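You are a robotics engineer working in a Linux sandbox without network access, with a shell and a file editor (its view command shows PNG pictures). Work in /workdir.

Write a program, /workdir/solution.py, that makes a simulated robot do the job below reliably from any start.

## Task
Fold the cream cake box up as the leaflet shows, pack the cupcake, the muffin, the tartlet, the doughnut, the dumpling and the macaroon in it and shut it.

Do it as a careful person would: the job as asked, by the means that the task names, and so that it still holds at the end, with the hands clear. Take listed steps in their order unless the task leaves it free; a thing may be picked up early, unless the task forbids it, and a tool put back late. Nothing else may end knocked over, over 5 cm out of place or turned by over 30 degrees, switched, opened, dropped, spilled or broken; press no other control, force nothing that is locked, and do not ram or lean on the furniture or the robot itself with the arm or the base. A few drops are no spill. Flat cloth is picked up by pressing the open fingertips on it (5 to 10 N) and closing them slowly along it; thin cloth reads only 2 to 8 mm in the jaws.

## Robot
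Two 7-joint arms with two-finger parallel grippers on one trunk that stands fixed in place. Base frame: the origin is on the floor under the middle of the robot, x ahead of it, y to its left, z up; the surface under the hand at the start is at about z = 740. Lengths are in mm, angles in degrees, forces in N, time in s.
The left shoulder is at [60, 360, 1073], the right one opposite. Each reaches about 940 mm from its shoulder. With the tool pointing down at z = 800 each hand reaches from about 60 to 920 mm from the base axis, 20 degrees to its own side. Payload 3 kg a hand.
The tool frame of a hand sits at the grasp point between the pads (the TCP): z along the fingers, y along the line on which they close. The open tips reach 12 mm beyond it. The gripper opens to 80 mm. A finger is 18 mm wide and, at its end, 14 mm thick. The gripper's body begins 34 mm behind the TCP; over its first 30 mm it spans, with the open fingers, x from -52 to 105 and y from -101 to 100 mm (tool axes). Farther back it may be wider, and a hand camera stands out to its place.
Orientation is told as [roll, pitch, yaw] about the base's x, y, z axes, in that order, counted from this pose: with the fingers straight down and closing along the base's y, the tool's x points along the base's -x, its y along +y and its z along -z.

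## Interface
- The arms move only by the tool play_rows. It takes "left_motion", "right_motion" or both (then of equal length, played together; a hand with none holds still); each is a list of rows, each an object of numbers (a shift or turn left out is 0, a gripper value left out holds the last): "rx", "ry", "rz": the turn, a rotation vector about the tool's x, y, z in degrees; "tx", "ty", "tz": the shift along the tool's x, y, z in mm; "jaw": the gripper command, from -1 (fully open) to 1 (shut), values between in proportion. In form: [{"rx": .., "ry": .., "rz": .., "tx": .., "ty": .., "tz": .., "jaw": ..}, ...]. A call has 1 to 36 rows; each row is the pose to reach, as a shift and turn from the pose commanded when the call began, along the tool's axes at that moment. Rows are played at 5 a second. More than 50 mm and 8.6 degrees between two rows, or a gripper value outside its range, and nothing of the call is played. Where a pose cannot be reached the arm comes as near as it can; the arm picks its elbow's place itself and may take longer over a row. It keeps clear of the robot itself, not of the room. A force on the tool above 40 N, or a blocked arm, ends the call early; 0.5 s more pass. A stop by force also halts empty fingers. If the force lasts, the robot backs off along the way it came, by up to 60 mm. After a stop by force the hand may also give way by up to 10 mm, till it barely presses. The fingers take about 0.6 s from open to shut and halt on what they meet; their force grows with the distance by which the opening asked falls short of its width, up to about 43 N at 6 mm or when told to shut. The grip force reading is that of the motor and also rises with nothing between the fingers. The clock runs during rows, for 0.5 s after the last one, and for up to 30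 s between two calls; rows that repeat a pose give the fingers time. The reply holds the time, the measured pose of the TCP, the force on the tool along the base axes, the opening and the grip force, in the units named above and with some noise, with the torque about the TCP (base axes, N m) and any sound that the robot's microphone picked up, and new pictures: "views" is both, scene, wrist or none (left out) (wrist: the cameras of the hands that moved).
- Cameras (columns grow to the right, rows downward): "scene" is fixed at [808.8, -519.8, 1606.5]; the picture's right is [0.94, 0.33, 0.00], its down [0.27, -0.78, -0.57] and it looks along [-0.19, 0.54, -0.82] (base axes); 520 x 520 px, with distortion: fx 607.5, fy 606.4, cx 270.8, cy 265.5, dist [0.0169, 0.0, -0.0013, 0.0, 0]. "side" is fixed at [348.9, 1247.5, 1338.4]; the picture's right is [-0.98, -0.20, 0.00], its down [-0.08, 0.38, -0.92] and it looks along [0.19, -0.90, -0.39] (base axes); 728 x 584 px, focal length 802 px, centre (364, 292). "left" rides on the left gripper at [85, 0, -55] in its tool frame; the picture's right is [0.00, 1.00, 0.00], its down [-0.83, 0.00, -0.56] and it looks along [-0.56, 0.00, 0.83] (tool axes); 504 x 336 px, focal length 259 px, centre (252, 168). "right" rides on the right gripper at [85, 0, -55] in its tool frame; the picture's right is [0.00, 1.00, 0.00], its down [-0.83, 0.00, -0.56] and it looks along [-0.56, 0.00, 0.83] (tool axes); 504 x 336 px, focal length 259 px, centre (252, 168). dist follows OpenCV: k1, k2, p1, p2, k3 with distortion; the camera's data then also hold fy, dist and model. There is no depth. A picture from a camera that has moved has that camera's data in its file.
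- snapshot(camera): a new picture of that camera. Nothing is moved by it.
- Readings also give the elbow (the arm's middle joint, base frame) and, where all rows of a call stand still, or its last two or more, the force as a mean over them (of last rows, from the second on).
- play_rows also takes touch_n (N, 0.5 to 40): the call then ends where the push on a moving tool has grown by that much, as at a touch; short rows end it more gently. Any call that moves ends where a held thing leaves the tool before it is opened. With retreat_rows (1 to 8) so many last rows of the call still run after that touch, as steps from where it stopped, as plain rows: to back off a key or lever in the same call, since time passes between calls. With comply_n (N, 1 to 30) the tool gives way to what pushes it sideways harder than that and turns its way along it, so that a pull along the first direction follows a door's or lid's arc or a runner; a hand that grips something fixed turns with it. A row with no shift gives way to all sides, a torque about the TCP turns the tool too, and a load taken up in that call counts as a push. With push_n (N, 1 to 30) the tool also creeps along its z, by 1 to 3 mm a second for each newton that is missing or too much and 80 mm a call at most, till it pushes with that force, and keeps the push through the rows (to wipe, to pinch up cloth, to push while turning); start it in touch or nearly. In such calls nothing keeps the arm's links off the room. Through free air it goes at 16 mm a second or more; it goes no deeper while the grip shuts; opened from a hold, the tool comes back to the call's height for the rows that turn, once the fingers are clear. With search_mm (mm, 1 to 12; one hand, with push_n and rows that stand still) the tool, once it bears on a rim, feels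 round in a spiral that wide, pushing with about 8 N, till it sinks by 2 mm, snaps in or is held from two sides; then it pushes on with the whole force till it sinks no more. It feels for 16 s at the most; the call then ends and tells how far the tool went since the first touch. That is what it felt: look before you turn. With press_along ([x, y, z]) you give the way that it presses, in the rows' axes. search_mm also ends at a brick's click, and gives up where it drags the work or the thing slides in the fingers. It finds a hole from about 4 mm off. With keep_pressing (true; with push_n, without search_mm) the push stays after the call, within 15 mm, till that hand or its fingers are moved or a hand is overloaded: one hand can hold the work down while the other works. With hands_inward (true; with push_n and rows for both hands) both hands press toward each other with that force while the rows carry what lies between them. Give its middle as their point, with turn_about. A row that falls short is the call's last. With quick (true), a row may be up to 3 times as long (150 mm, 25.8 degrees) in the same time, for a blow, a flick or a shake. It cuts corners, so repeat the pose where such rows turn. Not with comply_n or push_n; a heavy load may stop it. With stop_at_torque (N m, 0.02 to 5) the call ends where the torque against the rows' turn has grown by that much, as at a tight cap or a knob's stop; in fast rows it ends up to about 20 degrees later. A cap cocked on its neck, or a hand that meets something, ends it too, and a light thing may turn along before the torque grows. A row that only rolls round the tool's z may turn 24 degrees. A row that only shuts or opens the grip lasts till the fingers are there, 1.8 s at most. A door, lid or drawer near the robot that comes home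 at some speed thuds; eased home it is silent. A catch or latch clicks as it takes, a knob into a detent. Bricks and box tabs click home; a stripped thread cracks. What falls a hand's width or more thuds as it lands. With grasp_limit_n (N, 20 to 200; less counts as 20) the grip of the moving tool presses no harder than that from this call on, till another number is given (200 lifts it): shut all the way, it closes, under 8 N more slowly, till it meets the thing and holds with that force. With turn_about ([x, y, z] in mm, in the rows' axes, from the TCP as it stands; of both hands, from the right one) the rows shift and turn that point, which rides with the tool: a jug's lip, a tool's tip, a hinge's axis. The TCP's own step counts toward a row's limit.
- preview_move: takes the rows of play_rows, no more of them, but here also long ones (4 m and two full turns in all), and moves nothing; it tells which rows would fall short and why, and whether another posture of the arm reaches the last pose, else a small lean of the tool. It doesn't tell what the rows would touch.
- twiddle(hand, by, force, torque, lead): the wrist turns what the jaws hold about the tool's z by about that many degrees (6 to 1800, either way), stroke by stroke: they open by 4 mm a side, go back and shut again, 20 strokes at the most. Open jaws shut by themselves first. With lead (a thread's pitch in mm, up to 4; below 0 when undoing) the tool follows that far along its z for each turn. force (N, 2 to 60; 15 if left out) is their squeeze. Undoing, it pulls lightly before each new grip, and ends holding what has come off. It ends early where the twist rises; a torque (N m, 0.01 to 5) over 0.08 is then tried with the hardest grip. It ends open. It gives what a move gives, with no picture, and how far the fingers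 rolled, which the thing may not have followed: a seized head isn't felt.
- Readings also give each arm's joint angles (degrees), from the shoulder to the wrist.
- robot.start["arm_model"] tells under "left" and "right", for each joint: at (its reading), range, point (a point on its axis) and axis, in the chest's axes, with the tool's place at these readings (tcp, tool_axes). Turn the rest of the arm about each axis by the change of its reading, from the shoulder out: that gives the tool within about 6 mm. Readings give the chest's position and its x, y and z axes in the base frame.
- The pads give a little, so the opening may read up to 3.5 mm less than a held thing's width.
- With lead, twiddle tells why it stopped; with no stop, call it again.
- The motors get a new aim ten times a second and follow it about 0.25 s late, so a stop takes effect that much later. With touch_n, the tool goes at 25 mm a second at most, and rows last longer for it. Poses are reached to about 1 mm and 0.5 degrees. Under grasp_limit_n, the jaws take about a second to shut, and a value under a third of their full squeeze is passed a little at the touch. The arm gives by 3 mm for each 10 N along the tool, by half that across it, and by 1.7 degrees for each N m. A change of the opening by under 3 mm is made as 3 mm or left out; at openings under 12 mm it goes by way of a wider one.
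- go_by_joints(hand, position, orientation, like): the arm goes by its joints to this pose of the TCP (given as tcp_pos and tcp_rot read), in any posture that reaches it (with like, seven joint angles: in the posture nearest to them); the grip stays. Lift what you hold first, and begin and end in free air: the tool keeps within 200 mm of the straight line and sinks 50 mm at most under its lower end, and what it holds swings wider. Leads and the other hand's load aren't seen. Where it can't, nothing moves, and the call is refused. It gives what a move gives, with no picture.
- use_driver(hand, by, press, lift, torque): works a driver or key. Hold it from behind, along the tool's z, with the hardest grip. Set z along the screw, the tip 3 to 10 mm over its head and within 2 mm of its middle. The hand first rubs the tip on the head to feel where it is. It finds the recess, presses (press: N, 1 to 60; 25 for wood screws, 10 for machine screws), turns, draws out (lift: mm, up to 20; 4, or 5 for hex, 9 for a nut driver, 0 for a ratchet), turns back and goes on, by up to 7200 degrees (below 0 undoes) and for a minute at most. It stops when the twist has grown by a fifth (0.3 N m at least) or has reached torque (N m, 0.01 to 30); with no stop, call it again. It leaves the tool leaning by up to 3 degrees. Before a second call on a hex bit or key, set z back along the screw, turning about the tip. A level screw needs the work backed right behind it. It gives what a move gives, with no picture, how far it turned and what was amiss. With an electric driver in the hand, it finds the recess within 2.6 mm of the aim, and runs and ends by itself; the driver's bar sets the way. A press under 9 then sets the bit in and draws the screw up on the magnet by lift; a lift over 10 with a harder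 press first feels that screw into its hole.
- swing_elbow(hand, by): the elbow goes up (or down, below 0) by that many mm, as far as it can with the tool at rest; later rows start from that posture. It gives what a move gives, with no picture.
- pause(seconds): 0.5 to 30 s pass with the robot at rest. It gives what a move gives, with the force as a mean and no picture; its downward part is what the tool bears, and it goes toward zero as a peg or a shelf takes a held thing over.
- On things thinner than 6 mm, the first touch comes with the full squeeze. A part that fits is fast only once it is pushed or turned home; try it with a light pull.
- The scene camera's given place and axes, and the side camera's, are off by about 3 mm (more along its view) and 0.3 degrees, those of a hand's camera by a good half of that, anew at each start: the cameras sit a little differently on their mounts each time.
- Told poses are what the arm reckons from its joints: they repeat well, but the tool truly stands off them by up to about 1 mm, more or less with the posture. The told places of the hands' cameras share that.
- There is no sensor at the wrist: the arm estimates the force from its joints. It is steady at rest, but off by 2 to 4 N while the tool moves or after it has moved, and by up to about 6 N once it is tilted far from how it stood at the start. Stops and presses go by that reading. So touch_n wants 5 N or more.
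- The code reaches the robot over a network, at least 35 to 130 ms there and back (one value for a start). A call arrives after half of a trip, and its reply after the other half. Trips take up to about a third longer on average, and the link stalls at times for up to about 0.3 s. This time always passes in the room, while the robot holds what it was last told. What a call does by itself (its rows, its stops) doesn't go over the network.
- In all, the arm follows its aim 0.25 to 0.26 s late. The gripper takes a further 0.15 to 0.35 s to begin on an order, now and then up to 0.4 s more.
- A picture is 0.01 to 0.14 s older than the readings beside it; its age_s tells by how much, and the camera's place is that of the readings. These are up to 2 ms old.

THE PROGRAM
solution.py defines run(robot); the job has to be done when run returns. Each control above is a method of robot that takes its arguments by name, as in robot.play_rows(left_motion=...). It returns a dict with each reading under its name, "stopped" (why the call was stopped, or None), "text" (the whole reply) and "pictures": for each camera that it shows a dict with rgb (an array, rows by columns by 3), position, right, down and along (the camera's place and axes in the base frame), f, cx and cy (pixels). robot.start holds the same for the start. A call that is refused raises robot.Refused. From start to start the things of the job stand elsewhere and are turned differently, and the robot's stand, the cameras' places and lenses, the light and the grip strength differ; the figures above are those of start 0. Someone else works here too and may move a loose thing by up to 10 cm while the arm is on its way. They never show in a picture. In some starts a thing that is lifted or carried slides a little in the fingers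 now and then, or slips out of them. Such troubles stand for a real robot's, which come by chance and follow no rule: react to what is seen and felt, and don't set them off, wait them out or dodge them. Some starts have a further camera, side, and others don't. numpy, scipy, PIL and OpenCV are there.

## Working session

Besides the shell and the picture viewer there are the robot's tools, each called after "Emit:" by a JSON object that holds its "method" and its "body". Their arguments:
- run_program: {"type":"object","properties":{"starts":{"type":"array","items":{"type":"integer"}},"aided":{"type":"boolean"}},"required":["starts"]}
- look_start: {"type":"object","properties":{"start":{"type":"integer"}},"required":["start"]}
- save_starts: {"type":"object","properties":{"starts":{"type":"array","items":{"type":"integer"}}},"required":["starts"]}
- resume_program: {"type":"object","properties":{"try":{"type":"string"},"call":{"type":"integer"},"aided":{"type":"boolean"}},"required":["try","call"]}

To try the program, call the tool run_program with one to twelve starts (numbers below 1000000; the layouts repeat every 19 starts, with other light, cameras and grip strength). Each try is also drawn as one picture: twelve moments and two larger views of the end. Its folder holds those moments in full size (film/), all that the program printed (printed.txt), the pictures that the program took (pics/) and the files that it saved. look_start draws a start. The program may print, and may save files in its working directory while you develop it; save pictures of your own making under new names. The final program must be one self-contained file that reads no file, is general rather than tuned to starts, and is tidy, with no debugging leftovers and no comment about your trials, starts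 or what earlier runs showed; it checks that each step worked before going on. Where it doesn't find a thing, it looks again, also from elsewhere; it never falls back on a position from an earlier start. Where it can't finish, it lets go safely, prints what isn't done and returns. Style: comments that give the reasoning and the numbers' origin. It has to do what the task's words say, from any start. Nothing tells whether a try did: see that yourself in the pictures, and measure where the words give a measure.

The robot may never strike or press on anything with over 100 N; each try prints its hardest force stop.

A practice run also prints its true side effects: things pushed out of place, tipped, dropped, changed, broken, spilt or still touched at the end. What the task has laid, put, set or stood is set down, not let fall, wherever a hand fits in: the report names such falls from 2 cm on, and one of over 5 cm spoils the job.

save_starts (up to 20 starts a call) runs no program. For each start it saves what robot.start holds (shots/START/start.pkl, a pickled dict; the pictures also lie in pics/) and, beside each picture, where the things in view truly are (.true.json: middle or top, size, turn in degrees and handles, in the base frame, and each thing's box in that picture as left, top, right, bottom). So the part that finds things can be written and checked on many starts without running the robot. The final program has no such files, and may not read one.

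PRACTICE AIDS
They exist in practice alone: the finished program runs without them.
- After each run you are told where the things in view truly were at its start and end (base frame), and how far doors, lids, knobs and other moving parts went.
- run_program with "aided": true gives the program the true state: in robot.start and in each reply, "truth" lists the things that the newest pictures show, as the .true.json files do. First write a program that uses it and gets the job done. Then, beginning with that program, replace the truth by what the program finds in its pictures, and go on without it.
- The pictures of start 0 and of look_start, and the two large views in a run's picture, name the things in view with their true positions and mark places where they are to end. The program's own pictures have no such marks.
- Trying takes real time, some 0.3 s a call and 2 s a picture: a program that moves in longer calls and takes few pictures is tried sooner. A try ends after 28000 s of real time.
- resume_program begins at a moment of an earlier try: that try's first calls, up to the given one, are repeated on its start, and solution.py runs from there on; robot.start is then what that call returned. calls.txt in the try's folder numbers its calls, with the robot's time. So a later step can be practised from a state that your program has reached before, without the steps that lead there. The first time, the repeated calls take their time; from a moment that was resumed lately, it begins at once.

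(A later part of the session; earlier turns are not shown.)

View /workdir/dev/a.png

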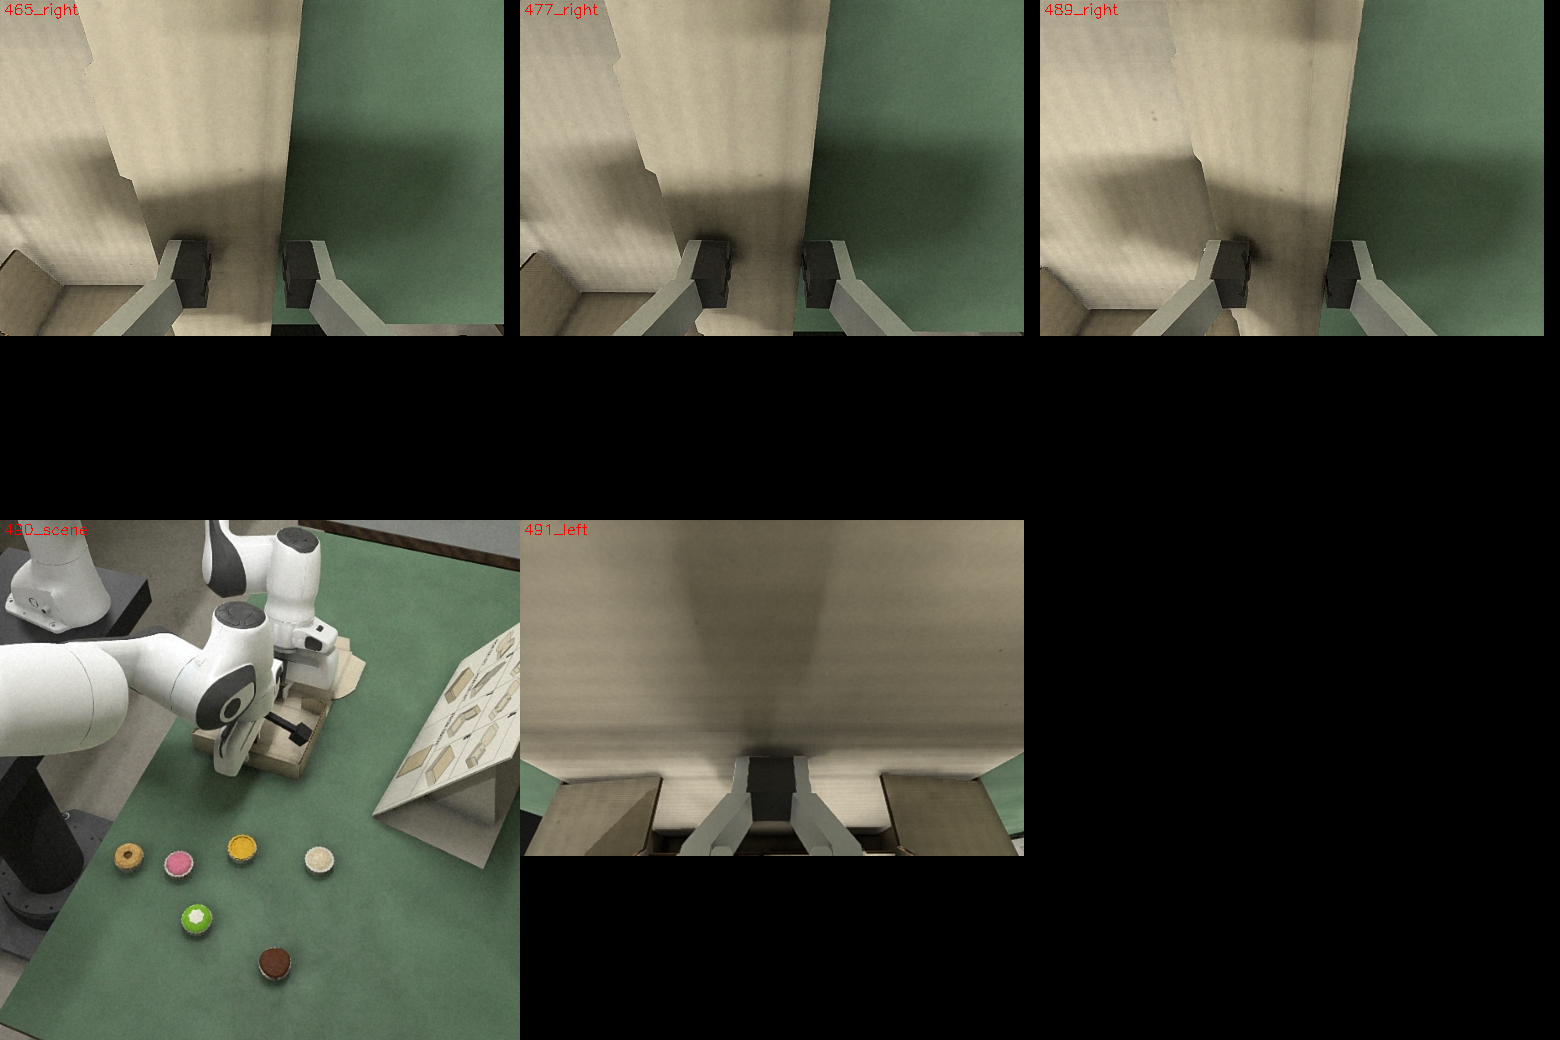

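```bash
cd /workdir && wc -l src/*.py && cat src/a_head.py src/b_box.py src/c_arm.py
```

```text
   62 src/a_head.py
   98 src/b_box.py
  244 src/c_arm.py
  273 src/d_sight.py
  156 src/e_plan.py
  116 src/f_look.py
  427 src/g_fold.py
  130 src/h_pack.py
   99 src/i_shut.py
   67 src/j_job.py
   14 src/z_run.py
 1686 total
"""Fold the cake box, pack the six pastries and shut the lid."""
import heapq
import re
from collections import namedtuple
from contextlib import suppress
from functools import lru_cache
from itertools import islice, permutations, product

import cv2
import numpy as np
from scipy import ndimage, signal
from scipy.spatial import KDTree
from scipy.spatial.transform import Rotation

HANDS = ('left', 'right')
OTHER = {'left': 'right', 'right': 'left'}
UP = np.array([0.0, 0.0, 1.0])
DOWNWARD = np.diag([-1.0, 1.0, -1.0])      # the tool's axes at roll, pitch and yaw 0
TABLE = 740.0

Pose = namedtuple('Pose', 'p R w')         # TCP, tool axes as columns, opening of the jaws


class Setback(Exception):
    """A step has gone wrong; it can be tried again after a fresh look."""


class Dropped(Setback):
    """The hand does not hold what it should."""


class Unfinished(Exception):
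    """A step has failed too often."""


def unit(v):
    v = np.asarray(v, float)
    return v / max(np.linalg.norm(v), 1e-12)


def cos_sin(degrees):
    return np.cos(np.radians(degrees)), np.sin(np.radians(degrees))


def bearing(v):
    return np.degrees(np.arctan2(v[1], v[0]))


def wrap(degrees):
    return (degrees + 180) % 360 - 180


def turn(axis, degrees):
    x, y, z = unit(axis)
    c, s = cos_sin(degrees)
    K = np.array([[0, -z, y], [z, 0, -x], [-y, x, 0]])
    return np.eye(3) + s * K + (1 - c) * K @ K


def shifted(pose, by):
    return pose._replace(p=pose.p + by)


# ---------------------------------------------------------------------------- the box
# Box frame: the origin is on the table under the middle of the floor, v points to the lid,
# u to the right side (away from the robot), z up. The cut is measured off the flat blank.
CARD = 2.8
Panel = namedtuple('Panel', 'parent hinge out length outline')


def make_panels():
    panels = {}

    def add(name, parent, hinge, out, length, outline):
        panels[name] = Panel(parent, np.r_[hinge, CARD / 2], np.r_[out, 0.0], length, np.array(outline, float))

    def across(half):
        return half + [(-u, v) for u, v in reversed(half)]

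    add('floor', None, (0, 0), (0, 1), 0, across([(99, -76.5), (99, 76.5)]))
    add('front wall', 'floor', (0, -76.5), (0, -1), 43.1, across([(99, -119.6), (99, -76.5)]))
    add('wall top', 'front wall', (0, -119.6), (0, -1), 6.7, across([(96, -126.3), (96, -119.6)]))
    add('inner wall', 'wall top', (0, -126.3), (0, -1), 41.3, across([(93.5, -167.6), (96, -126.3)]))
    add('back wall', 'floor', (0, 76.5), (0, 1), 43.2, across([(99, 76.5), (99, 119.7)]))
    add('lid', 'back wall', (0, 119.7), (0, 1), 143.8, across([(94.4, 119.7), (94.4, 263.5)]))
    add('lid flap', 'lid', (0, 263.5), (0, 1), 35.5, across([(89, 263.5), (77, 299)]))
    for side, s in (('left', -1), ('right', 1)):
        def mirror(outline):
            return [(s * u, v) for u, v in outline][::s]
        add(side + ' side', 'floor', (s * 99, 0), (s, 0), 43,
            mirror([(99, -74.5), (142, -74.5), (142, 74.5), (99, 74.5)]))
        add(side + ' front ear', side + ' side', (s * 120, -73.3), (0, -1), 56.1,
            mirror([(101, -73.3), (101, -129.4), (129, -129.4), (140, -110), (140, -73.3)]))
        add(side + ' back ear', side + ' side', (s * 120, 73.3), (0, 1), 51.7,
            mirror([(101, 73.3), (140, 73.3), (140, 104), (129.5, 125), (101, 125)]))
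        add(side + ' lid wing', 'lid', (s * 94.4, 205), (s, 0), 35.4,
            mirror([(94.4, 126), (108, 131.5), (121, 146), (129.8, 167), (129.8, 244), (94.4, 257)]))
    return panels


PANELS = make_panels()
FRONT = ('front wall', 'wall top', 'inner wall')
LOCKED = (90, 85, 95)                      # these creases' angles with the tabs in their slots
TRAY = {**dict(zip(FRONT, LOCKED)), 'left side': 89, 'right side': 89, 'left front ear': 90, 'right front ear': 90}
TABS = [np.array([(38, -167.6), (40, -170.7), (68, -170.7), (70, -167.6)]) * [s, 1] for s in (-1, 1)]    # on the inner wall


def along_outline(outline, spacing):
    """Points at about that spacing round a closed outline."""
    return np.vstack([np.linspace(a, b, int(np.linalg.norm(b - a) / spacing) + 1, endpoint=False)
                      for a, b in zip(outline, np.roll(outline, -1, 0))])


class Box:
    """Where the box lies and how far each crease is folded."""

    def __init__(self, x, y, yaw, angles=None):
        self.origin = np.array([x, y, TABLE])
        self.yaw = yaw
        self.axes = turn(UP, yaw)
        self.angles = dict(angles or dict.fromkeys(PANELS, 0.0))

    def bent(self, angles):
        return Box(*self.origin[:2], self.yaw, {**self.angles, **angles})

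    def slope(self):
        """How far the lid has come round in all; 180 is shut."""
        return self.angles['back wall'] + self.angles['lid']

    def point(self, u, v, z=0.0):
        return self.origin + self.axes @ [u, v, z]

    def heading(self, degrees):
        return self.axes @ [*cos_sin(degrees), 0]

    def local(self, p):
        return (p - self.origin) @ self.axes

    def frame(self, name):
        """Turn and shift that take a panel from the flat blank to the base frame."""
        panel = PANELS[name]
        if panel.parent is None:
            return self.axes, self.origin
        R, t = self.frame(panel.parent)
        fold = turn([panel.out[1], -panel.out[0], 0], self.angles[name])
        return R @ fold, t + R @ (panel.hinge - fold @ panel.hinge)

    def crease(self, name):
        """A crease's middle, the way in which its panel points when flat, and the way in which it folds."""
        panel = PANELS[name]
        R, t = self.frame(panel.parent)
        return R @ panel.hinge + t, R @ panel.out, R[:, 2]

    def place(self, name, flat, z=CARD / 2):
        R, t = self.frame(name)
        return np.c_[flat, np.full(len(flat), z)] @ R.T + t

    def rim(self, spacing=10):
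        return np.vstack([self.place(name, along_outline(panel.outline, spacing)) for name, panel in PANELS.items()])


# ---------------------------------------------------------------------------- hands and arms
TIP = 12.0             # the fingertips' end along the tool's z
HALF_FINGER = 8.75     # half a finger's width
FINGER = 14.0          # a fingertip's thickness
# The hand as boxes (x, y and z from-to in tool axes): body, plug, camera with its arm, wrist.
BODY = [(-31, 31, -45, 45, -105, -34), (-26, 26, -80, 80, -105, -34), (-20, 20, -102, 102, -110, -34),
        (-52, -28, -22, 22, -77, -42), (72, 110, -16, 16, -80, -47), (30, 75, -7, 7, -95, -65),
        (-44, 44, -44, 44, -230, -105), (-45, 0, 40, 80, -150, -105), (-12, 12, -84, -44, -126, -105)]
# The whole arm as spheres: on the hand (x, y, z, radius), on the forearm, which bulges to one
# side (back from the wrist, sideways, radius), and two at the elbow.
HAND_BALLS = np.array([(0, y, -72, 42) for y in (-72, -25, 25, 72)] + [(90, 0, -63, 28), (0, -45, -10, 28), (0, 45, -10, 28)]
                      + [(0, 0, z, 47) for z in (-140, -175, -210, -245)])
FOREARM_BALLS = np.array([(0, -9, 52), (0, 35, 52), (0, 82, 50), (50, 95, 34), (95, 88, 32), (140, 80, 32),
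                          (180, 50, 44), (220, 0, 56), (275, 0, 56), (330, 0, 56)])
RADII = np.r_[HAND_BALLS[:, 3], FOREARM_BALLS[:, 2], 62, 62]


def hand_boxes(opening, fingers=True):
    """Middles and half sizes of the boxes that make up a hand."""
    boxes = list(BODY)
    for a, b, top, end in ((0, FINGER, -7, TIP), (5, 22, -21, -7), (11, 26, -41, -21)) if fingers else ():
        a, b = a + opening / 2, b + opening / 2
        boxes += [(-9, 9, a, b, top, end), (-9, 9, -b, -a, top, end)]
    boxes = np.array(boxes, float).reshape(-1, 3, 2)
    return boxes.mean(2), np.diff(boxes)[..., 0] / 2


@lru_cache(None)
def hand_skin(opening):
    points = []
    for middle, half in zip(*hand_boxes(opening)):
        grid = np.stack(np.meshgrid(*[np.linspace(-1, 1, int(h / 9) + 2) for h in half]), -1).reshape(-1, 3)
        points.append(middle + grid[(abs(grid) == 1).any(1)] * half)
    return np.vstack(points)


def hand_points(pose):
    return hand_skin(round(pose.w)) @ pose.R.T + pose.p


def hand_gap(pose, points, fingers=True):
    """Least distance from a hand to some points; 60 stands for anything more."""
    local = (points - pose.p) @ pose.R
    local = local[(abs(local - [30, 0, -110]) < [142, 162, 182]).all(1)]
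    if not len(local):
        return 60.0
    middle, half = hand_boxes(pose.w, fingers)
    d = abs(local[:, None] - middle) - half
    return min(60.0, (np.linalg.norm(np.maximum(d, 0), axis=2) + np.minimum(d.max(2), 0)).min())


def lean_and_yaw(R):
    """An orientation as a yaw followed by a lean (a level rotation vector)."""
    axis = np.array([R[1, 2], -R[0, 2], 0])
    lean = unit(axis) * np.arctan2(np.linalg.norm(axis), -R[2, 2])
    return lean, bearing((R[1, 1] - R[0, 0], -R[1, 0] - R[0, 1]))


class Arm:
    """One arm's kinematics after robot.start['arm_model'], for many poses at once."""

    def __init__(self, start, hand):
        model = start['arm_model'][hand]
        axes, origin = np.array(start['chest axes']).T, np.array(start['chest position'])
        self.at, self.range = np.radians(model['at']), np.radians(model['range'])
        self.points = np.array(model['point']) @ axes.T + origin
        self.axes = np.array([unit(axes @ a) for a in model['axis']])
        self.tool = Pose(axes @ model['tcp'] + origin, axes @ np.array(model['tool_axes']).T, 80)
        self.shoulder = self.points[0]

    def forward(self, q):
        R, t = np.tile(np.eye(3), (len(q), 1, 1)), np.zeros((len(q), 3))
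        points, axes = [], []
        for i, (point, axis) in enumerate(zip(self.points, self.axes)):
            points.append(R @ point + t)
            axes.append(R @ axis)
            R = R @ Rotation.from_rotvec(np.outer(q[:, i] - self.at[i], axis)).as_matrix()
            t = points[-1] - R @ point
        return R @ self.tool.p + t, R @ self.tool.R, np.stack(points, 1), np.stack(axes, 1)

    def easy_yaw(self, p):
        """The yaw at which the last joint stands in the middle of its range."""
        return bearing(p - self.shoulder) + np.sign(self.axes[6, 2]) * np.degrees(self.range[6].mean())

    def twist(self, pose):
        return wrap(lean_and_yaw(pose.R)[1] - self.easy_yaw(pose.p))

    def yaw(self, pose):
        """A pose's yaw, counted the way round that the last joint can go."""
        return self.easy_yaw(pose.p) + self.twist(pose)

    def carried(self, pose, p):
        """The pose taken to another place without turning the last joint."""
        return Pose(p, turn(UP, bearing(p - self.shoulder) - bearing(pose.p - self.shoulder)) @ pose.R, pose.w)

    def solve(self, poses, joints):
        """For each pose: whether it is in reach with 4 degrees to spare, and the arm's spheres there."""
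        p, R = np.array([pose.p for pose in poses]), np.array([pose.R for pose in poses])
        q = np.tile(np.radians(joints), (len(p), 1))
        tcp, tool, _, _ = self.forward(q[:1])
        now = Pose(tcp[0], tool[0], 0)
        swing = np.radians(bearing((p - self.shoulder).T) - bearing(now.p - self.shoulder))
        q[:, 0] += np.sign(self.axes[0, 2]) * swing
        q[:, 6] += np.sign(self.axes[6, 2]) * (np.radians(np.array([self.yaw(x) for x in poses]) - self.yaw(now)) - swing)
        low, high = (self.range + np.radians([4, -4])).T
        low[3] = np.radians(36)            # the arm is stretched out at 27 degrees
        free = np.ones_like(q)             # a joint at its limit leaves the work to the others
        for _ in range(30):
            tcp, tool, points, axes = self.forward(q)
            error = np.c_[(p - tcp) / 300, Rotation.from_matrix(R @ tool.transpose(0, 2, 1)).as_rotvec()]
            size = np.linalg.norm(error, axis=1)
            J = np.concatenate([np.cross(axes, tcp[:, None] - points) / 300, axes], 2) * free[..., None]
            error *= np.minimum(1, 0.3 / (size + 1e-9))[:, None]
            step = J @ np.linalg.solve(J.transpose(0, 2, 1) @ J + 2e-3 * np.eye(6), error[..., None])
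            q = np.clip(q + free * step[..., 0], low, high)
            free = np.where((q > low) & (q < high), 1, 0.15)
        wrist, elbow = points[:, 5], points[:, 3]
        back = axes[:, 4] * np.sign((axes[:, 4] * (elbow - wrist)).sum(1))[:, None]
        spheres = ([tcp + tool @ ball[:3] for ball in HAND_BALLS]
                   + [wrist + a * back - b * axes[:, 5] for a, b, _ in FOREARM_BALLS]
                   + [elbow + k * axes[:, 3] for k in (-50, 50)])
        return size < 0.003, np.stack(spheres, 1)

    def give(self, p, force):
        """How far past its true place the tool must be aimed to exert this force (mm per N, as felt)."""
        R = turn(UP, bearing(p - self.shoulder))
        return R @ np.array([[0.3, 0, 0.17], [0, 0.55, 0], [0.17, 0, 0.5]]) @ R.T @ force


def arm_gap(a, b):
    """Least distance between two arms' spheres; leading axes are kept."""
    d = np.linalg.norm(a[..., :, None, :] - b[..., None, :, :], axis=-1)
    d[..., :9, :9] = np.inf                # hand against hand is left to the finer boxes
    return (d - RADII[:, None] - RADII).min((-1, -2))


def told(base, poses):
    """Poses as the robot wants them: shifts and turns from a base pose, in its axes."""
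    rows, last = [], np.zeros(3)
    for pose in poses:
        spin = Rotation.from_matrix(base.R.T @ pose.R).as_rotvec(degrees=True)
        last = min((spin, spin - 360 * unit(spin)), key=lambda r: np.linalg.norm(r - last))
        values = np.r_[(pose.p - base.p) @ base.R, last, np.clip(1 - pose.w / 40, -1, 1)]
        rows.append(dict(zip(('tx', 'ty', 'tz', 'rx', 'ry', 'rz', 'jaw'), values.tolist())))
    return rows


class Motion:
    """Plays poses given in the base frame and keeps track of what is commanded."""

    def __init__(self, robot):
        self.robot = robot
        self.reply = robot.start
        self.clicks = 0
        self.arms = {hand: Arm(robot.start, hand) for hand in HANDS}
        self.aim = {hand: self.pose(hand) for hand in HANDS}

    def pose(self, hand):
        R = Rotation.from_euler('xyz', self.reply[hand + '_tcp_rot'], degrees=True).as_matrix() @ DOWNWARD
        return Pose(np.array(self.reply[hand + '_tcp_pos'], float), R, self.reply[hand + '_grip_width'])

    def force(self, hand):
        return np.array(self.reply[hand + '_wrist_force'], float)

    def solve(self, hand, poses):
        return self.arms[hand].solve(poses, self.reply[hand + '_joint angles'])

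    def rows(self, hand, way, step=45, start=None, degrees=7):
        """Cuts a way into rows of at most so many mm and degrees."""
        arm, rows, a = self.arms[hand], [], start or self.aim[hand]
        for b in way:
            leans = np.array([lean_and_yaw(x.R)[0] for x in (a, b)])
            yaws = np.array([arm.yaw(a), arm.yaw(b)])
            angle = np.hypot(np.degrees(np.linalg.norm(leans[1] - leans[0])), yaws[1] - yaws[0])
            n = int(np.ceil(max(np.linalg.norm(b.p - a.p) / step, angle / degrees, 1) - 1e-6))
            for k in np.arange(1, n + 1) / n:
                mix = np.array([1 - k, k])
                R = Rotation.from_rotvec(mix @ leans).as_matrix() @ turn(UP, mix @ yaws) @ DOWNWARD
                rows.append(Pose(a.p + k * (b.p - a.p), R, b.w))
            a = b
        return rows

    def braked(self, hand, rows):
        """Adds rows so that the fingertips slow down to 10 mm/s as they near the table: a blow grows with speed."""
        eased = [self.aim[hand]]
        for pose in rows:
            while True:
                high, low = (hand_points(x)[:, 2].min() - TABLE for x in (eased[-1], pose))
                parts = (high - low) / max(2.05, (high - 6) / 2.5)
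                if parts <= 1:
                    break
                eased.append(Pose(eased[-1].p + (pose.p - eased[-1].p) / (parts + 0.05), pose.R, pose.w))
            eased.append(pose)
        return eased[1:]

    def play(self, ways, step=45, **options):
        """Takes one hand or both along their ways. A stop, or a row that falls short, is a setback."""
        rows = {hand: self.braked(hand, self.rows(hand, way, step)) for hand, way in ways.items()}
        count, first = max(map(len, rows.values())), 0
        rows = {hand: poses + [poses[-1]] * (count - len(poses)) for hand, poses in rows.items()}
        while first < count:
            motion = {hand + '_motion': told(self.aim[hand], poses[first:first + 36]) for hand, poses in rows.items()}
            reply = self.robot.play_rows(**motion, **options)
            ended = re.search(r'stopped in row (\d+)', reply['text'])
            first = min(count, first + (max(1, int(ended[1])) if ended else 36))
            self.aim.update({hand: poses[first - 1] for hand, poses in rows.items()})
            self.take(reply, rows)

    def rehearse(self, legs):
        """Asks the robot whether its arms could make these moves, one after the other."""
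        states = [dict(self.aim)]
        for hand, way in legs:
            states += [{**states[-1], hand: pose} for pose in self.rows(hand, way, 500, states[-1][hand], 80)]
        motion = {hand + '_motion': told(self.aim[hand], [state[hand] for state in states[1:37]]) for hand in HANDS}
        try:
            return 'short' not in self.robot.preview_move(**motion)['text']
        except self.robot.Refused:
            return False

    def reckon_anew(self, hand):
        """An unloaded hand stands within about a millimetre and half a degree of what is commanded."""
        aim, pose = self.aim[hand], self.pose(hand)
        if np.linalg.norm(pose.p - aim.p) > 1.7 or abs(pose.R - aim.R).max() > 0.015:
            self.aim[hand] = pose._replace(w=aim.w)

    def take(self, reply, moved=()):
        self.reply = reply
        self.clicks += reply['text'].count('click')
        trouble = reply['stopped'] or ('a pose was out of reach' if 'out of reach' in reply['text'] else '')
        if trouble:
            # The robot now holds the poses that it got to; an overload also lets the other hand go slack.
            for hand in HANDS:
                if hand in moved or np.linalg.norm(self.force(hand)) < 14:
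                    self.reckon_anew(hand)
            # A light grip is often taken for a lost one; the pictures tell whether it is.
            if 'left the tool' not in trouble:
                raise Setback(trouble)

    def move(self, hand, way, step=45, **options):
        self.play({hand: way}, step, **options)

    def wait(self, seconds):
        self.take(self.robot.pause(seconds=seconds))
```

```bash
cd /workdir && cat src/d_sight.py src/e_plan.py
```

```text
# ---------------------------------------------------------------------------- seeing
# Everything is found by its silhouette against the green table. A shape is a list of convex
# parts, each given by its corners; a placing is x, y and yaw.
PASTRIES = 6
CUP = 23.0             # radius of the pastries' paper cups at their rim
CUP_HEIGHT = 22.0
# How far a camera may sit from where it is said to: mm and degrees, in its own axes.
MOUNT_SPREAD = {True: [1.7, 1.7, 2.5, 0.17, 0.17, 0.17], False: [3, 3, 6, 0.3, 0.3, 0.3]}


def circle(radius, z, count=24):
    c, s = cos_sin(np.arange(count) * 360 / count)
    return np.c_[radius * c, radius * s, np.full(count, z)]


def placed(points, x, y, yaw=0.0):
    return points @ turn(UP, yaw).T + [x, y, TABLE]


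def grid(*axes):
    return np.stack(np.meshgrid(*axes, indexing='ij'), -1).reshape(-1, len(axes)).astype(float)


def board(rise, across):
    """Points on the leaflet, which leans back from the middle of its foot."""
    rise, across = grid(rise, across).T
    return np.c_[rise * 153, across * 212.5, rise * 265]


def box_shape(box):
    parts = [(name, panel.outline) for name, panel in PANELS.items()] + [('inner wall', tab) for tab in TABS]
    return [box.place(name, np.vstack([outline, outline]), np.repeat([0, CARD], len(outline))) for name, outline in parts]


def pastry_shape(x, y):
    return [placed(np.vstack([circle(17.5, 0), circle(CUP, CUP_HEIGHT), circle(12, 27)]), x, y)]


class View:
    """A picture with its camera, and which of its pixels show the table."""

    def __init__(self, name, picture, mount):
        self.name, self.picture, self.mount = name, picture, mount
        self.axes = np.array([picture[k] for k in ('right', 'down', 'along')], float)
        self.rgb = cv2.GaussianBlur(np.asarray(picture['rgb'], np.float32), (0, 0), 0.7) + 2
        red, green, blue = np.moveaxis(self.rgb, 2, 0)
        # Each camera has its own colour cast, so the table's tint is taken from the picture. On the
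        # log scale of green over red, white things lie 0.25 below it and the table's shadows 0.08.
        tint, warmth = np.log(green / red), np.log(green / blue)
        likely = (tint + warmth > 0.36) & (tint > 0.05) & (green > 25)
        usual = [np.median(x[likely]) if likely.mean() > 0.02 else 0.2 for x in (tint, warmth)]
        table = (tint > usual[0] - 0.12) & (abs(warmth - usual[1]) < 0.35) & (green > 18)
        self.table = cv2.medianBlur(table.astype(np.uint8), 3).astype(np.float32)
        # About 0 on card in any light, and linear in a blend of colours, so blur doesn't shift its steps.
        self.greenness = green - np.exp(usual[0] - 0.28) * red

    def project(self, points, mount=None):
        """Pixels of points in the base frame; those behind the lens get NaN."""
        mount = self.mount if mount is None else mount
        d = ((points - self.picture['position']) @ self.axes.T - mount[:3]) @ turn(mount[3:], np.linalg.norm(mount[3:]))
        depth = np.where(d[..., 2] > 15, d[..., 2], np.nan)
        x, y = d[..., 0] / depth, d[..., 1] / depth
        if self.picture.get('dist') is not None:
            k1, k2, p1, p2, k3 = self.picture['dist']
            r = np.minimum(x * x + y * y, 1)
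            grow = 1 + r * (k1 + r * (k2 + r * k3)) + 2 * (p1 * y + p2 * x)
            x, y = x * grow + p2 * r, y * grow + p1 * r
        f = self.picture['f']
        return np.stack([f * x + self.picture['cx'], (self.picture.get('fy') or f) * y + self.picture['cy']], -1) - 0.5

    def read(self, image, pixels, outside=np.nan):
        rows, columns = np.nan_to_num([pixels[..., 1], pixels[..., 0]], nan=-9)
        return ndimage.map_coordinates(image, [rows, columns], order=1, cval=outside)

    def silhouette(self, shape, pixels):
        """Points round a shape, as mixes of two corners each, and a step outward from each of them.
        That step is a pixel, or 0.75 mm for what is close to the lens."""
        cover, edges = np.zeros(self.table.shape, np.float32), [np.zeros((0, 2), int)]
        for part in np.split(np.arange(len(pixels)), np.cumsum([len(part) for part in shape])[:-1]):
            if np.isfinite(pixels[part]).all():
                hull = part[cv2.convexHull(pixels[part].astype(np.float32), returnPoints=False).ravel()]
                cv2.fillConvexPoly(cover, np.round(8 * pixels[hull]).astype(np.int32), 1, shift=3)
                edges.append(np.c_[hull, np.roll(hull, -1)])
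        edges = np.vstack(edges)
        along = pixels[edges[:, 1]] - pixels[edges[:, 0]]
        lengths = np.linalg.norm(along, axis=1)
        ends = np.cumsum(lengths)
        way = np.arange(1, lengths.sum(), 3.0)
        i = np.searchsorted(ends, way)
        mix = np.zeros((len(i), len(pixels)))
        share = (ends[i] - way) / lengths[i]
        mix[np.arange(len(i))[:, None], edges[i]] = np.c_[share, 1 - share]
        distance = np.linalg.norm(mix @ np.vstack(shape) - self.picture['position'], axis=1)
        outward = along[i, ::-1] * [1, -1] * (np.maximum(1, 0.75 * self.picture['f'] / distance) / lengths[i])[:, None]
        free = self.read(cover, mix @ pixels + 2.5 * outward) < 0.1
        return mix[free], outward[free]

    def edges(self, points, outward, reach):
        """How far from each point a thing gives way to the table; NaN if it doesn't within that reach."""
        steps = np.arange(-reach - 2, reach + 2.1, 0.5)
        table = self.read(self.table, points[:, None] + steps[:, None] * outward[:, None])
        found = (table[:, :-8] < 0.3) & (table[:, 3:-5] < 0.5) & (table[:, 4:-4] >= 0.5) & (table[:, 8:] > 0.7)
        nearest = steps[4:-4][np.argmin(np.where(found, abs(steps[4:-4]), 99), axis=1)]
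        steps = nearest[:, None] + np.arange(-2.5, 2, 0.5)
        slope = np.diff(self.read(self.greenness, points[:, None] + steps[..., None] * outward[:, None]))
        weight = np.maximum(slope, 0.01) ** 2
        return np.where(found.any(1), (weight * (steps[:, 1:] - 0.25)).sum(1) / weight.sum(1), np.nan)

    def verdict(self, shape, reach=2):
        """At how many points of a shape's silhouette there is an edge, and at how many there is bare table."""
        pixels = self.project(np.vstack(shape))
        mix, outward = self.silhouette(shape, pixels)
        near = np.nan_to_num(1 - (self.edges(mix @ pixels, outward, reach) / (reach + 1)) ** 2)
        return np.array([near.sum(), (self.read(self.table, mix @ pixels - reach * outward) > 0.5).sum()])


def agreement(views, shape, reach=2):
    return sum(view.verdict(shape, reach) for view in views) @ [1, -1]


def borne_out(views, shape):
    edges, bare = sum(view.verdict(shape, 4) for view in views)
    return bare <= 0.15 * edges


def fit(views, shape_of, start, spread, reaches=(10, 7, 4, 3, 3), mounts=False):
    """Adjusts the numbers that make a shape, each known to about `spread`, till its silhouette lies on the
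    pictures' edges. With `mounts` the cameras' seats are adjusted too."""
    cameras = {view.name: view.mount for view in views} if mounts else {}
    count = len(start)
    spread = np.concatenate([spread] + [MOUNT_SPREAD[name in HANDS] for name in cameras])
    x = np.concatenate([start, *cameras.values()])
    start = np.r_[start, np.zeros(6 * len(cameras))]
    shape = shape_of(x[:count])

    def pixels_of(x):
        corners, seats = np.vstack(shape_of(x[:count])), dict(zip(cameras, x[count:].reshape(-1, 6)))
        return np.array([view.project(corners, seats.get(view.name)) for view in views])

    for reach in reaches:
        pixels = pixels_of(x)
        slopes = np.nan_to_num(np.stack([pixels_of(x + 0.01 * step) - pixels for step in np.eye(len(x))], -1) / 0.01)
        A, b = [np.diag(1 / spread)], [(start - x) / spread]
        for view, corners, slope in zip(views, pixels, slopes):
            mix, outward = view.silhouette(shape, corners)
            off = view.edges(mix @ np.nan_to_num(corners), outward, reach)
            # Neighbouring points err alike, so each counts little; far ones may be some other thing's edge.
            weight = np.nan_to_num(0.7 / np.sqrt(1 + (3 * off / reach) ** 2))
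            A.append(np.einsum('nk,nkp,n->np', outward, np.tensordot(mix, slope, 1), weight / (outward ** 2).sum(1)))
            b.append(np.nan_to_num(off) * weight)
        x = x + np.linalg.lstsq(np.vstack(A), np.concatenate(b), rcond=None)[0]
    for mount, seat in zip(cameras.values(), x[count:].reshape(-1, 6)):
        mount[:] = seat
    return x[:count]


def search(views, inside, outside, around, span, strictness=1):
    """The placing near `around` that puts the inside points off the table's green and the outside ones on it."""
    points = np.vstack([inside, outside])
    sign = np.r_[np.full(len(inside), -strictness / len(inside)), np.full(len(outside), 1 / len(outside))]
    step = np.array([20.0, 20.0, 8.0])
    for _ in range(3):
        xs, ys, yaws = (middle + s * np.arange(-np.ceil(w / s), np.ceil(w / s) + 1) for middle, w, s in zip(around, span, step))
        shifts = grid(xs, ys, [0])[:, None]
        scores = sum(np.array([view.read(soft, view.project(placed(points, 0, 0, yaw) + shifts), 0) @ sign for yaw in yaws])
                     for view in views for soft in [cv2.GaussianBlur(view.table, (0, 0), step[0] / 5)])
        k, i = np.unravel_index(np.argmax(scores), scores.shape)
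        around, span, step = np.r_[shifts[i, 0, :2], yaws[k]], 1.5 * step, step / 2.5
    return around


def search_box(views, box, span):
    home = Box(0, 0, 0, box.angles)
    inside, outside, footprint = [], [], []
    for name, panel in PANELS.items():
        rim = along_outline(panel.outline, 40)
        outward = np.sign(rim - panel.outline.mean(0))
        inside.append(home.place(name, rim - 5 * outward))
        outside.append(home.place(name, rim + 9 * outward))
        footprint.append(home.place(name, panel.outline)[:, :2].astype(np.float32))
    outside = [p for p in np.vstack(outside) if all(cv2.pointPolygonTest(f, tuple(p[:2]), True) < -4 for f in footprint)]
    placing = search(views, np.vstack(inside) - home.origin, outside - home.origin, [*box.origin[:2], box.yaw], span)
    return Box(*placing, box.angles)


def fit_box(views, box, creases=(), **options):
    def box_of(x):
        return Box(*x[:3], {**box.angles, **dict(zip(creases, x[3:]))})

    start = np.r_[box.origin[:2], box.yaw, [box.angles[name] for name in creases]]
    return box_of(fit(views, lambda x: box_shape(box_of(x)), start, np.r_[6, 6, 3, [10] * len(creases)], **options))


def ear_angle(views, box, name):
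    """A folded ear has card behind it, but its cut edge shows as a thin dark line."""
    outline = PANELS[name].outline
    rim = along_outline(outline, 3)
    rim = rim[(abs(rim[:, 0]) > abs(outline[:, 0]).min() + 4) & (abs(rim[:, 1]) > abs(outline[:, 1]).min() + 12)]
    angles = np.arange(0, 160, 1.5)
    points = np.array([box.bent({name: angle}).place(name, rim) for angle in angles])
    score = 0
    for view in views:
        light = np.log(view.rgb[..., 1])
        lines = cv2.morphologyEx(light, cv2.MORPH_BLACKHAT, np.ones((5, 5), np.uint8))
        score = score + np.minimum(view.read(lines, view.project(points), 0), 0.15).mean(1)
    return angles[np.argmax(ndimage.gaussian_filter1d(score, 1.5))]


def find_leaflet(views, box):
    face = board(np.linspace(0.04, 0.96, 5), np.linspace(-0.95, 0.95, 9))
    around = np.vstack([grid([-10], np.linspace(-200, 200, 12), [0]), grid([0, 30, 60], [-222, 222], [0])])
    placing = search(views, face, around, [*box.origin[:2] + [250, 0], 0], (200, 400, 48), 4)
    return fit(views, lambda x: [placed(board([0, 1], [-1, 1]), *x)], placing, [10, 10, 4])


def plan_view(view, z):
    """Where a picture shows table, drawn as a plan at that height, on the points of PLAN."""
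    return view.read(view.table, view.project(PLAN + UP * (TABLE + z)), 0)


PLAN_STEP = 4
PLAN = grid(np.arange(150, 1150, PLAN_STEP), np.arange(-700, 900, PLAN_STEP), [0]).reshape(250, 400, 3)


def find_table(views):
    """The outline of the table top, as far as it is seen."""
    seen = np.max([ndimage.binary_opening(plan_view(view, 0) > 0.5, iterations=4) for view in views], 0)
    labels = ndimage.label(ndimage.binary_dilation(seen, iterations=8))[0] * seen
    top = PLAN[labels == 1 + np.argmax(np.bincount(labels.ravel(), minlength=2)[1:])]
    return cv2.convexHull(top[:, :2].astype(np.float32))[:, 0]


def find_pastries(views, taken, known):
    """Round things of a cup's size with table all round them, the surest first, away from the points `taken`
    by other things. Those `known` from before stay on the list unless a camera sees that they are gone."""
    radius = np.hypot(*(np.mgrid[-8:9, -8:9] * PLAN_STEP))
    disc, ring = (mask / mask.sum() for mask in (radius <= CUP - 5, (radius >= CUP + 3) & (radius <= CUP + 9)))
    votes = []
    for view in views:
        # A camera that sees bare table there speaks against it; one whose sight is barred says nothing.
        table = plan_view(view, CUP_HEIGHT)
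        votes.append(np.maximum(cv2.filter2D(table, -1, ring) - 0.25, 0) - 3 * cv2.filter2D(table, -1, disc))
    votes += [0.55 * np.exp(-(np.linalg.norm(PLAN[..., :2] - p, axis=2) / 10) ** 2) for p in known]
    score, found = np.sum(votes, 0), []
    while score.max() > 0.4 and len(found) < PASTRIES:
        p = PLAN[np.unravel_index(np.argmax(score), score.shape)]
        if np.linalg.norm((taken - p)[:, :2], axis=1).min() > CUP - 5:
            found.append(p[:2])
        score[np.linalg.norm(PLAN - p, axis=2) < 1.7 * CUP] = 0
    return found


def find_boxed(views, box, share=0.45):
    """The pastries in the box: on a plan of it, the edges of colour run round in a circle at a cup's rim."""
    plan = grid(np.arange(-110, 111), np.arange(-90, 91), [CARD + CUP_HEIGHT]).reshape(221, 181, 3) @ box.axes.T + box.origin
    spokes = grid(np.arange(-24, 25), np.arange(-24, 25)).reshape(49, 49, 2) @ [1, 1j]
    ring, scores = (abs(abs(spokes) - 21) < 2) * np.exp(-2j * np.angle(spokes)), []
    for view in views:
        colour = np.log([view.read(channel, view.project(plan)) for channel in np.moveaxis(view.rgb, 2, 0)])
        along_u, along_v = np.nan_to_num(np.gradient(ndimage.gaussian_filter(colour, (0, 1, 1)), axis=(1, 2)))
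        run = ((along_u + 1j * along_v) ** 2).sum(0)       # squared, a step up and a step down count alike
        scores.append(signal.fftconvolve(run / (abs(run) + 0.001), ring / abs(ring).sum(), 'same').real)
    score, found = (np.mean(scores, 0) + np.max(scores, 0)) / 2, []
    while score.max() > share:             # creases and shadows make up less than a third of a circle
        found.append(plan[np.unravel_index(np.argmax(score), score.shape)][:2])
        score[np.linalg.norm(plan[..., :2] - found[-1], axis=2) < 1.7 * CUP] = 0
    return found[:PASTRIES]


def empty_handed(view, pose):
    """Whether a hand's camera sees bare table between the pads."""
    return view.read(view.table, view.project(pose.p + circle(10, 0)), 0).mean() > 0.6

# ---------------------------------------------------------------------------- keeping clear
Option = namedtuple('Option', 'hand poses cost how')    # one way to do a stroke; it begins at poses[0]
ARM_ROOM = 10          # the elbows' places are foreseen only roughly
HAND_ROOM = 14
THING_ROOM = 6
HOVER = 62             # fingertips this high pass over the walls


def upright(yaw, pitch=0):
    """The tool with level jaws; a pitch above 0 raises its camera."""
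    return turn(UP, yaw) @ DOWNWARD @ turn([0, 1, 0], pitch)


def tip_at(point, R, opening, across=0.0):
    """The pose that puts the lowest edge of the fingertips at a point, `across` from their middle."""
    x = -HALF_FINGER * np.sign(np.round(R[2, 0], 2))
    return Pose(point - R @ [x, across, TIP], R, opening)


def at_height(pose, z):
    return shifted(pose, UP * (z - pose.p[2]))


def crossing(a, b):
    """A cost for hands that pass over to each other's side, where they bar each other's way."""
    left, right = (a, b) if a.hand == 'left' else (b, a)
    return (max(0, right.poses[0].p[1] - left.poses[0].p[1] + 20) / 35) ** 2


def roomy(gaps, wanted):
    """Whether a way keeps its distance, or at least comes no nearer than its ends are."""
    return min(gaps) >= min(wanted, gaps[0] - 2, gaps[-1] - 2)


class Planner(Motion):
    """Chooses among poses, and finds ways to them, so that nothing is touched but the work."""

    def __init__(self, robot):
        super().__init__(robot)
        self.box = None
        self.things = np.zeros((0, 3))      # points on whatever else stands on the table

    def standing(self, boxes=None, spacing=10):
        rim = np.vstack([box.rim(spacing) for box in boxes or [self.box]])
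        return rim[rim[:, 2] > TABLE + 7]

    def effort(self, hand, pose):
        arm = self.arms[hand]
        return abs(arm.yaw(pose) - arm.yaw(self.aim[hand])) / 200 + np.linalg.norm(pose.p - self.aim[hand].p) / 600

    def in_reach(self, options):
        """The options that are in reach, and their arms' spheres."""
        kept, spheres = [], []
        for hand in HANDS:
            own = [x for x in options if x.hand == hand and abs(self.arms[hand].twist(x.poses[0])) < 157]
            if own:
                ok, arm = self.solve(hand, [pose for option in own for pose in option.poses])
                ok = ok.reshape(len(own), -1).all(1)
                kept += [option._replace(cost=option.cost + self.effort(hand, option.poses[0]))
                         for option, good in zip(own, ok) if good]
                spheres += list(arm.reshape(len(own), -1, *arm.shape[1:])[ok])
        return kept, spheres

    def clear_of_things(self, options, walls):
        kept = []
        for option in options:
            gap = min(hand_gap(pose, self.things) for pose in option.poses)
            if gap > THING_ROOM and min(hand_gap(pose, walls, False) for pose in option.poses) > 1:
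                kept.append(option._replace(cost=option.cost + max(0, 20 - gap) / 5))
        return kept

    def pairs(self, strokes, holds, pair_cost, boxes):
        """Yields strokes and holds, the cheapest first, that get along while the card takes the shapes in `boxes`."""
        walls, rim = self.standing(boxes), boxes[0].rim()
        fixed = rim[(rim[:, 2] > TABLE + 7) & (np.linalg.norm(boxes[-1].rim() - rim, axis=1) < 1)]
        strokes, stroke_arms = self.in_reach(self.clear_of_things(strokes, fixed))
        holds, hold_arms = self.in_reach([hold for hold in holds if any(x.hand != hold.hand for x in strokes)])
        ranked = [(stroke.cost + hold.cost + cost, False, i, j)
                  for (i, stroke), (j, hold) in product(enumerate(strokes), enumerate(holds))
                  if hold.hand != stroke.hand and (cost := pair_cost(stroke, hold) + crossing(stroke, hold)) < 10]
        heapq.heapify(ranked)
        skins = {}
        while ranked:
            cost, checked, i, j = heapq.heappop(ranked)
            if checked:
                yield strokes[i], holds[j]
                continue
            if j not in skins:
                pose = holds[j].poses[0]
                free = (all(hand_gap(shifted(pose, UP * z), walls) > 3 for z in (4, 15, 30, 45))
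                        and hand_gap(pose, self.things) > HAND_ROOM)
                skins[j] = hand_points(pose) if free else None
            if skins[j] is None:
                continue
            arms = arm_gap(stroke_arms[i], hold_arms[j][:1]).min()
            hands = min(hand_gap(pose, skins[j]) for pose in strokes[i].poses) if arms > ARM_ROOM else 0
            if hands > HAND_ROOM:
                heapq.heappush(ranked, (cost + max(0, 60 - arms) / 12 + max(0, 30 - hands) / 8, True, i, j))

    def route(self, hand, start, goal, other, pinch):
        """Rows from pose to pose past the other hand: over the walls, and if need be round the arm's own side."""
        arm, home = self.arms[hand], self.home(hand, start).p
        other_arm, skin = self.solve(OTHER[hand], [other])[1], hand_points(other)
        things = np.vstack([self.things, self.standing()])
        # After a stroke it isn't known yet how high the card stands, so a hand that is to go up does so first.
        wanted = 60 * (goal.p[2] > TABLE + 200)
        for side, rise in sorted(product((0, 0.3, 0.6, 1), (0, 60, 150, 260)), key=lambda k: 400 * k[0] + abs(k[1] - wanted)):
            a, b = (at_height(x, max(x.p[2], TABLE + HOVER + TIP + rise)) for x in (start, goal))
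            way = [a] + [arm.carried(x, x.p + side * (home - x.p) * [1, 1, 0]) for x in (a, b)] + [b, goal]
            way = [x for x, before in zip(way, [start] + way)
                   if not (np.allclose(x.p, before.p) and np.allclose(x.R, before.R))]
            way = [x._replace(w=start.w) if x is a else x for x in way] or [goal]
            poses = [start] + self.rows(hand, way, 18, start)
            ok, spheres = self.solve(hand, poses)
            if ((~ok[np.argmax(ok):]).sum() < 2 + pinch and roomy(arm_gap(spheres, other_arm), ARM_ROOM - pinch)
                    and roomy([hand_gap(pose, skin) for pose in poses], HAND_ROOM + 8 - pinch)
                    and roomy([hand_gap(pose, things) for pose in poses], THING_ROOM + 6 - pinch)):
                return way
        return None

    def home(self, hand, like):
        """A place to wait, ahead of the arm's own shoulder and higher than the open lid."""
        arm = self.arms[hand]
        level = like._replace(R=upright(arm.yaw(like) - 0.15 * arm.twist(like)))
        return arm.carried(level, np.array([arm.shoulder[0] + 370, 1.15 * arm.shoulder[1], TABLE + 280]))

    def legs(self, goals, keep=(), pinch=0):
        """Moves, one hand at a time, to the goals; a hand that is not to keep still may step aside first.
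        To get out of a tight spot, the margins are cut by `pinch` mm."""
        free = [hand for hand in HANDS if hand not in keep]
        for aside, order in product([()] + [(hand,) for hand in free] + list(permutations(free, 2)), permutations(goals)):
            at, legs = {hand: self.pose(hand) if hand in keep else self.aim[hand] for hand in HANDS}, []
            for hand, goal in ([(hand, self.home(hand, goals.get(hand, at[hand]))) for hand in aside]
                               + [(hand, goals[hand]) for hand in order]):
                way = self.route(hand, at[hand], goal, at[OTHER[hand]], pinch)
                if way is None:
                    break
                at[hand] = goal
                legs.append((hand, way))
            else:
                if self.rehearse(legs):
                    return legs
        return None

    def follow(self, legs):
        """The arms lag and cut corners, so they dwell after rising and before coming down."""
        for hand, way in legs:
            top = way[-2] if len(way) > 1 else self.aim[hand]
            self.move(hand, way[:-1][:1] + way[:-1] + [top] * 2 + self.rows(hand, way[-1:], 22, top))

    def travel(self, hand, goal, keep=()):
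        legs = self.legs({hand: goal}, keep) or self.legs({hand: goal}, keep, 9)
        if legs is None:
            raise Setback(f'there is no free way for the {hand} hand')
        self.follow(legs)
```

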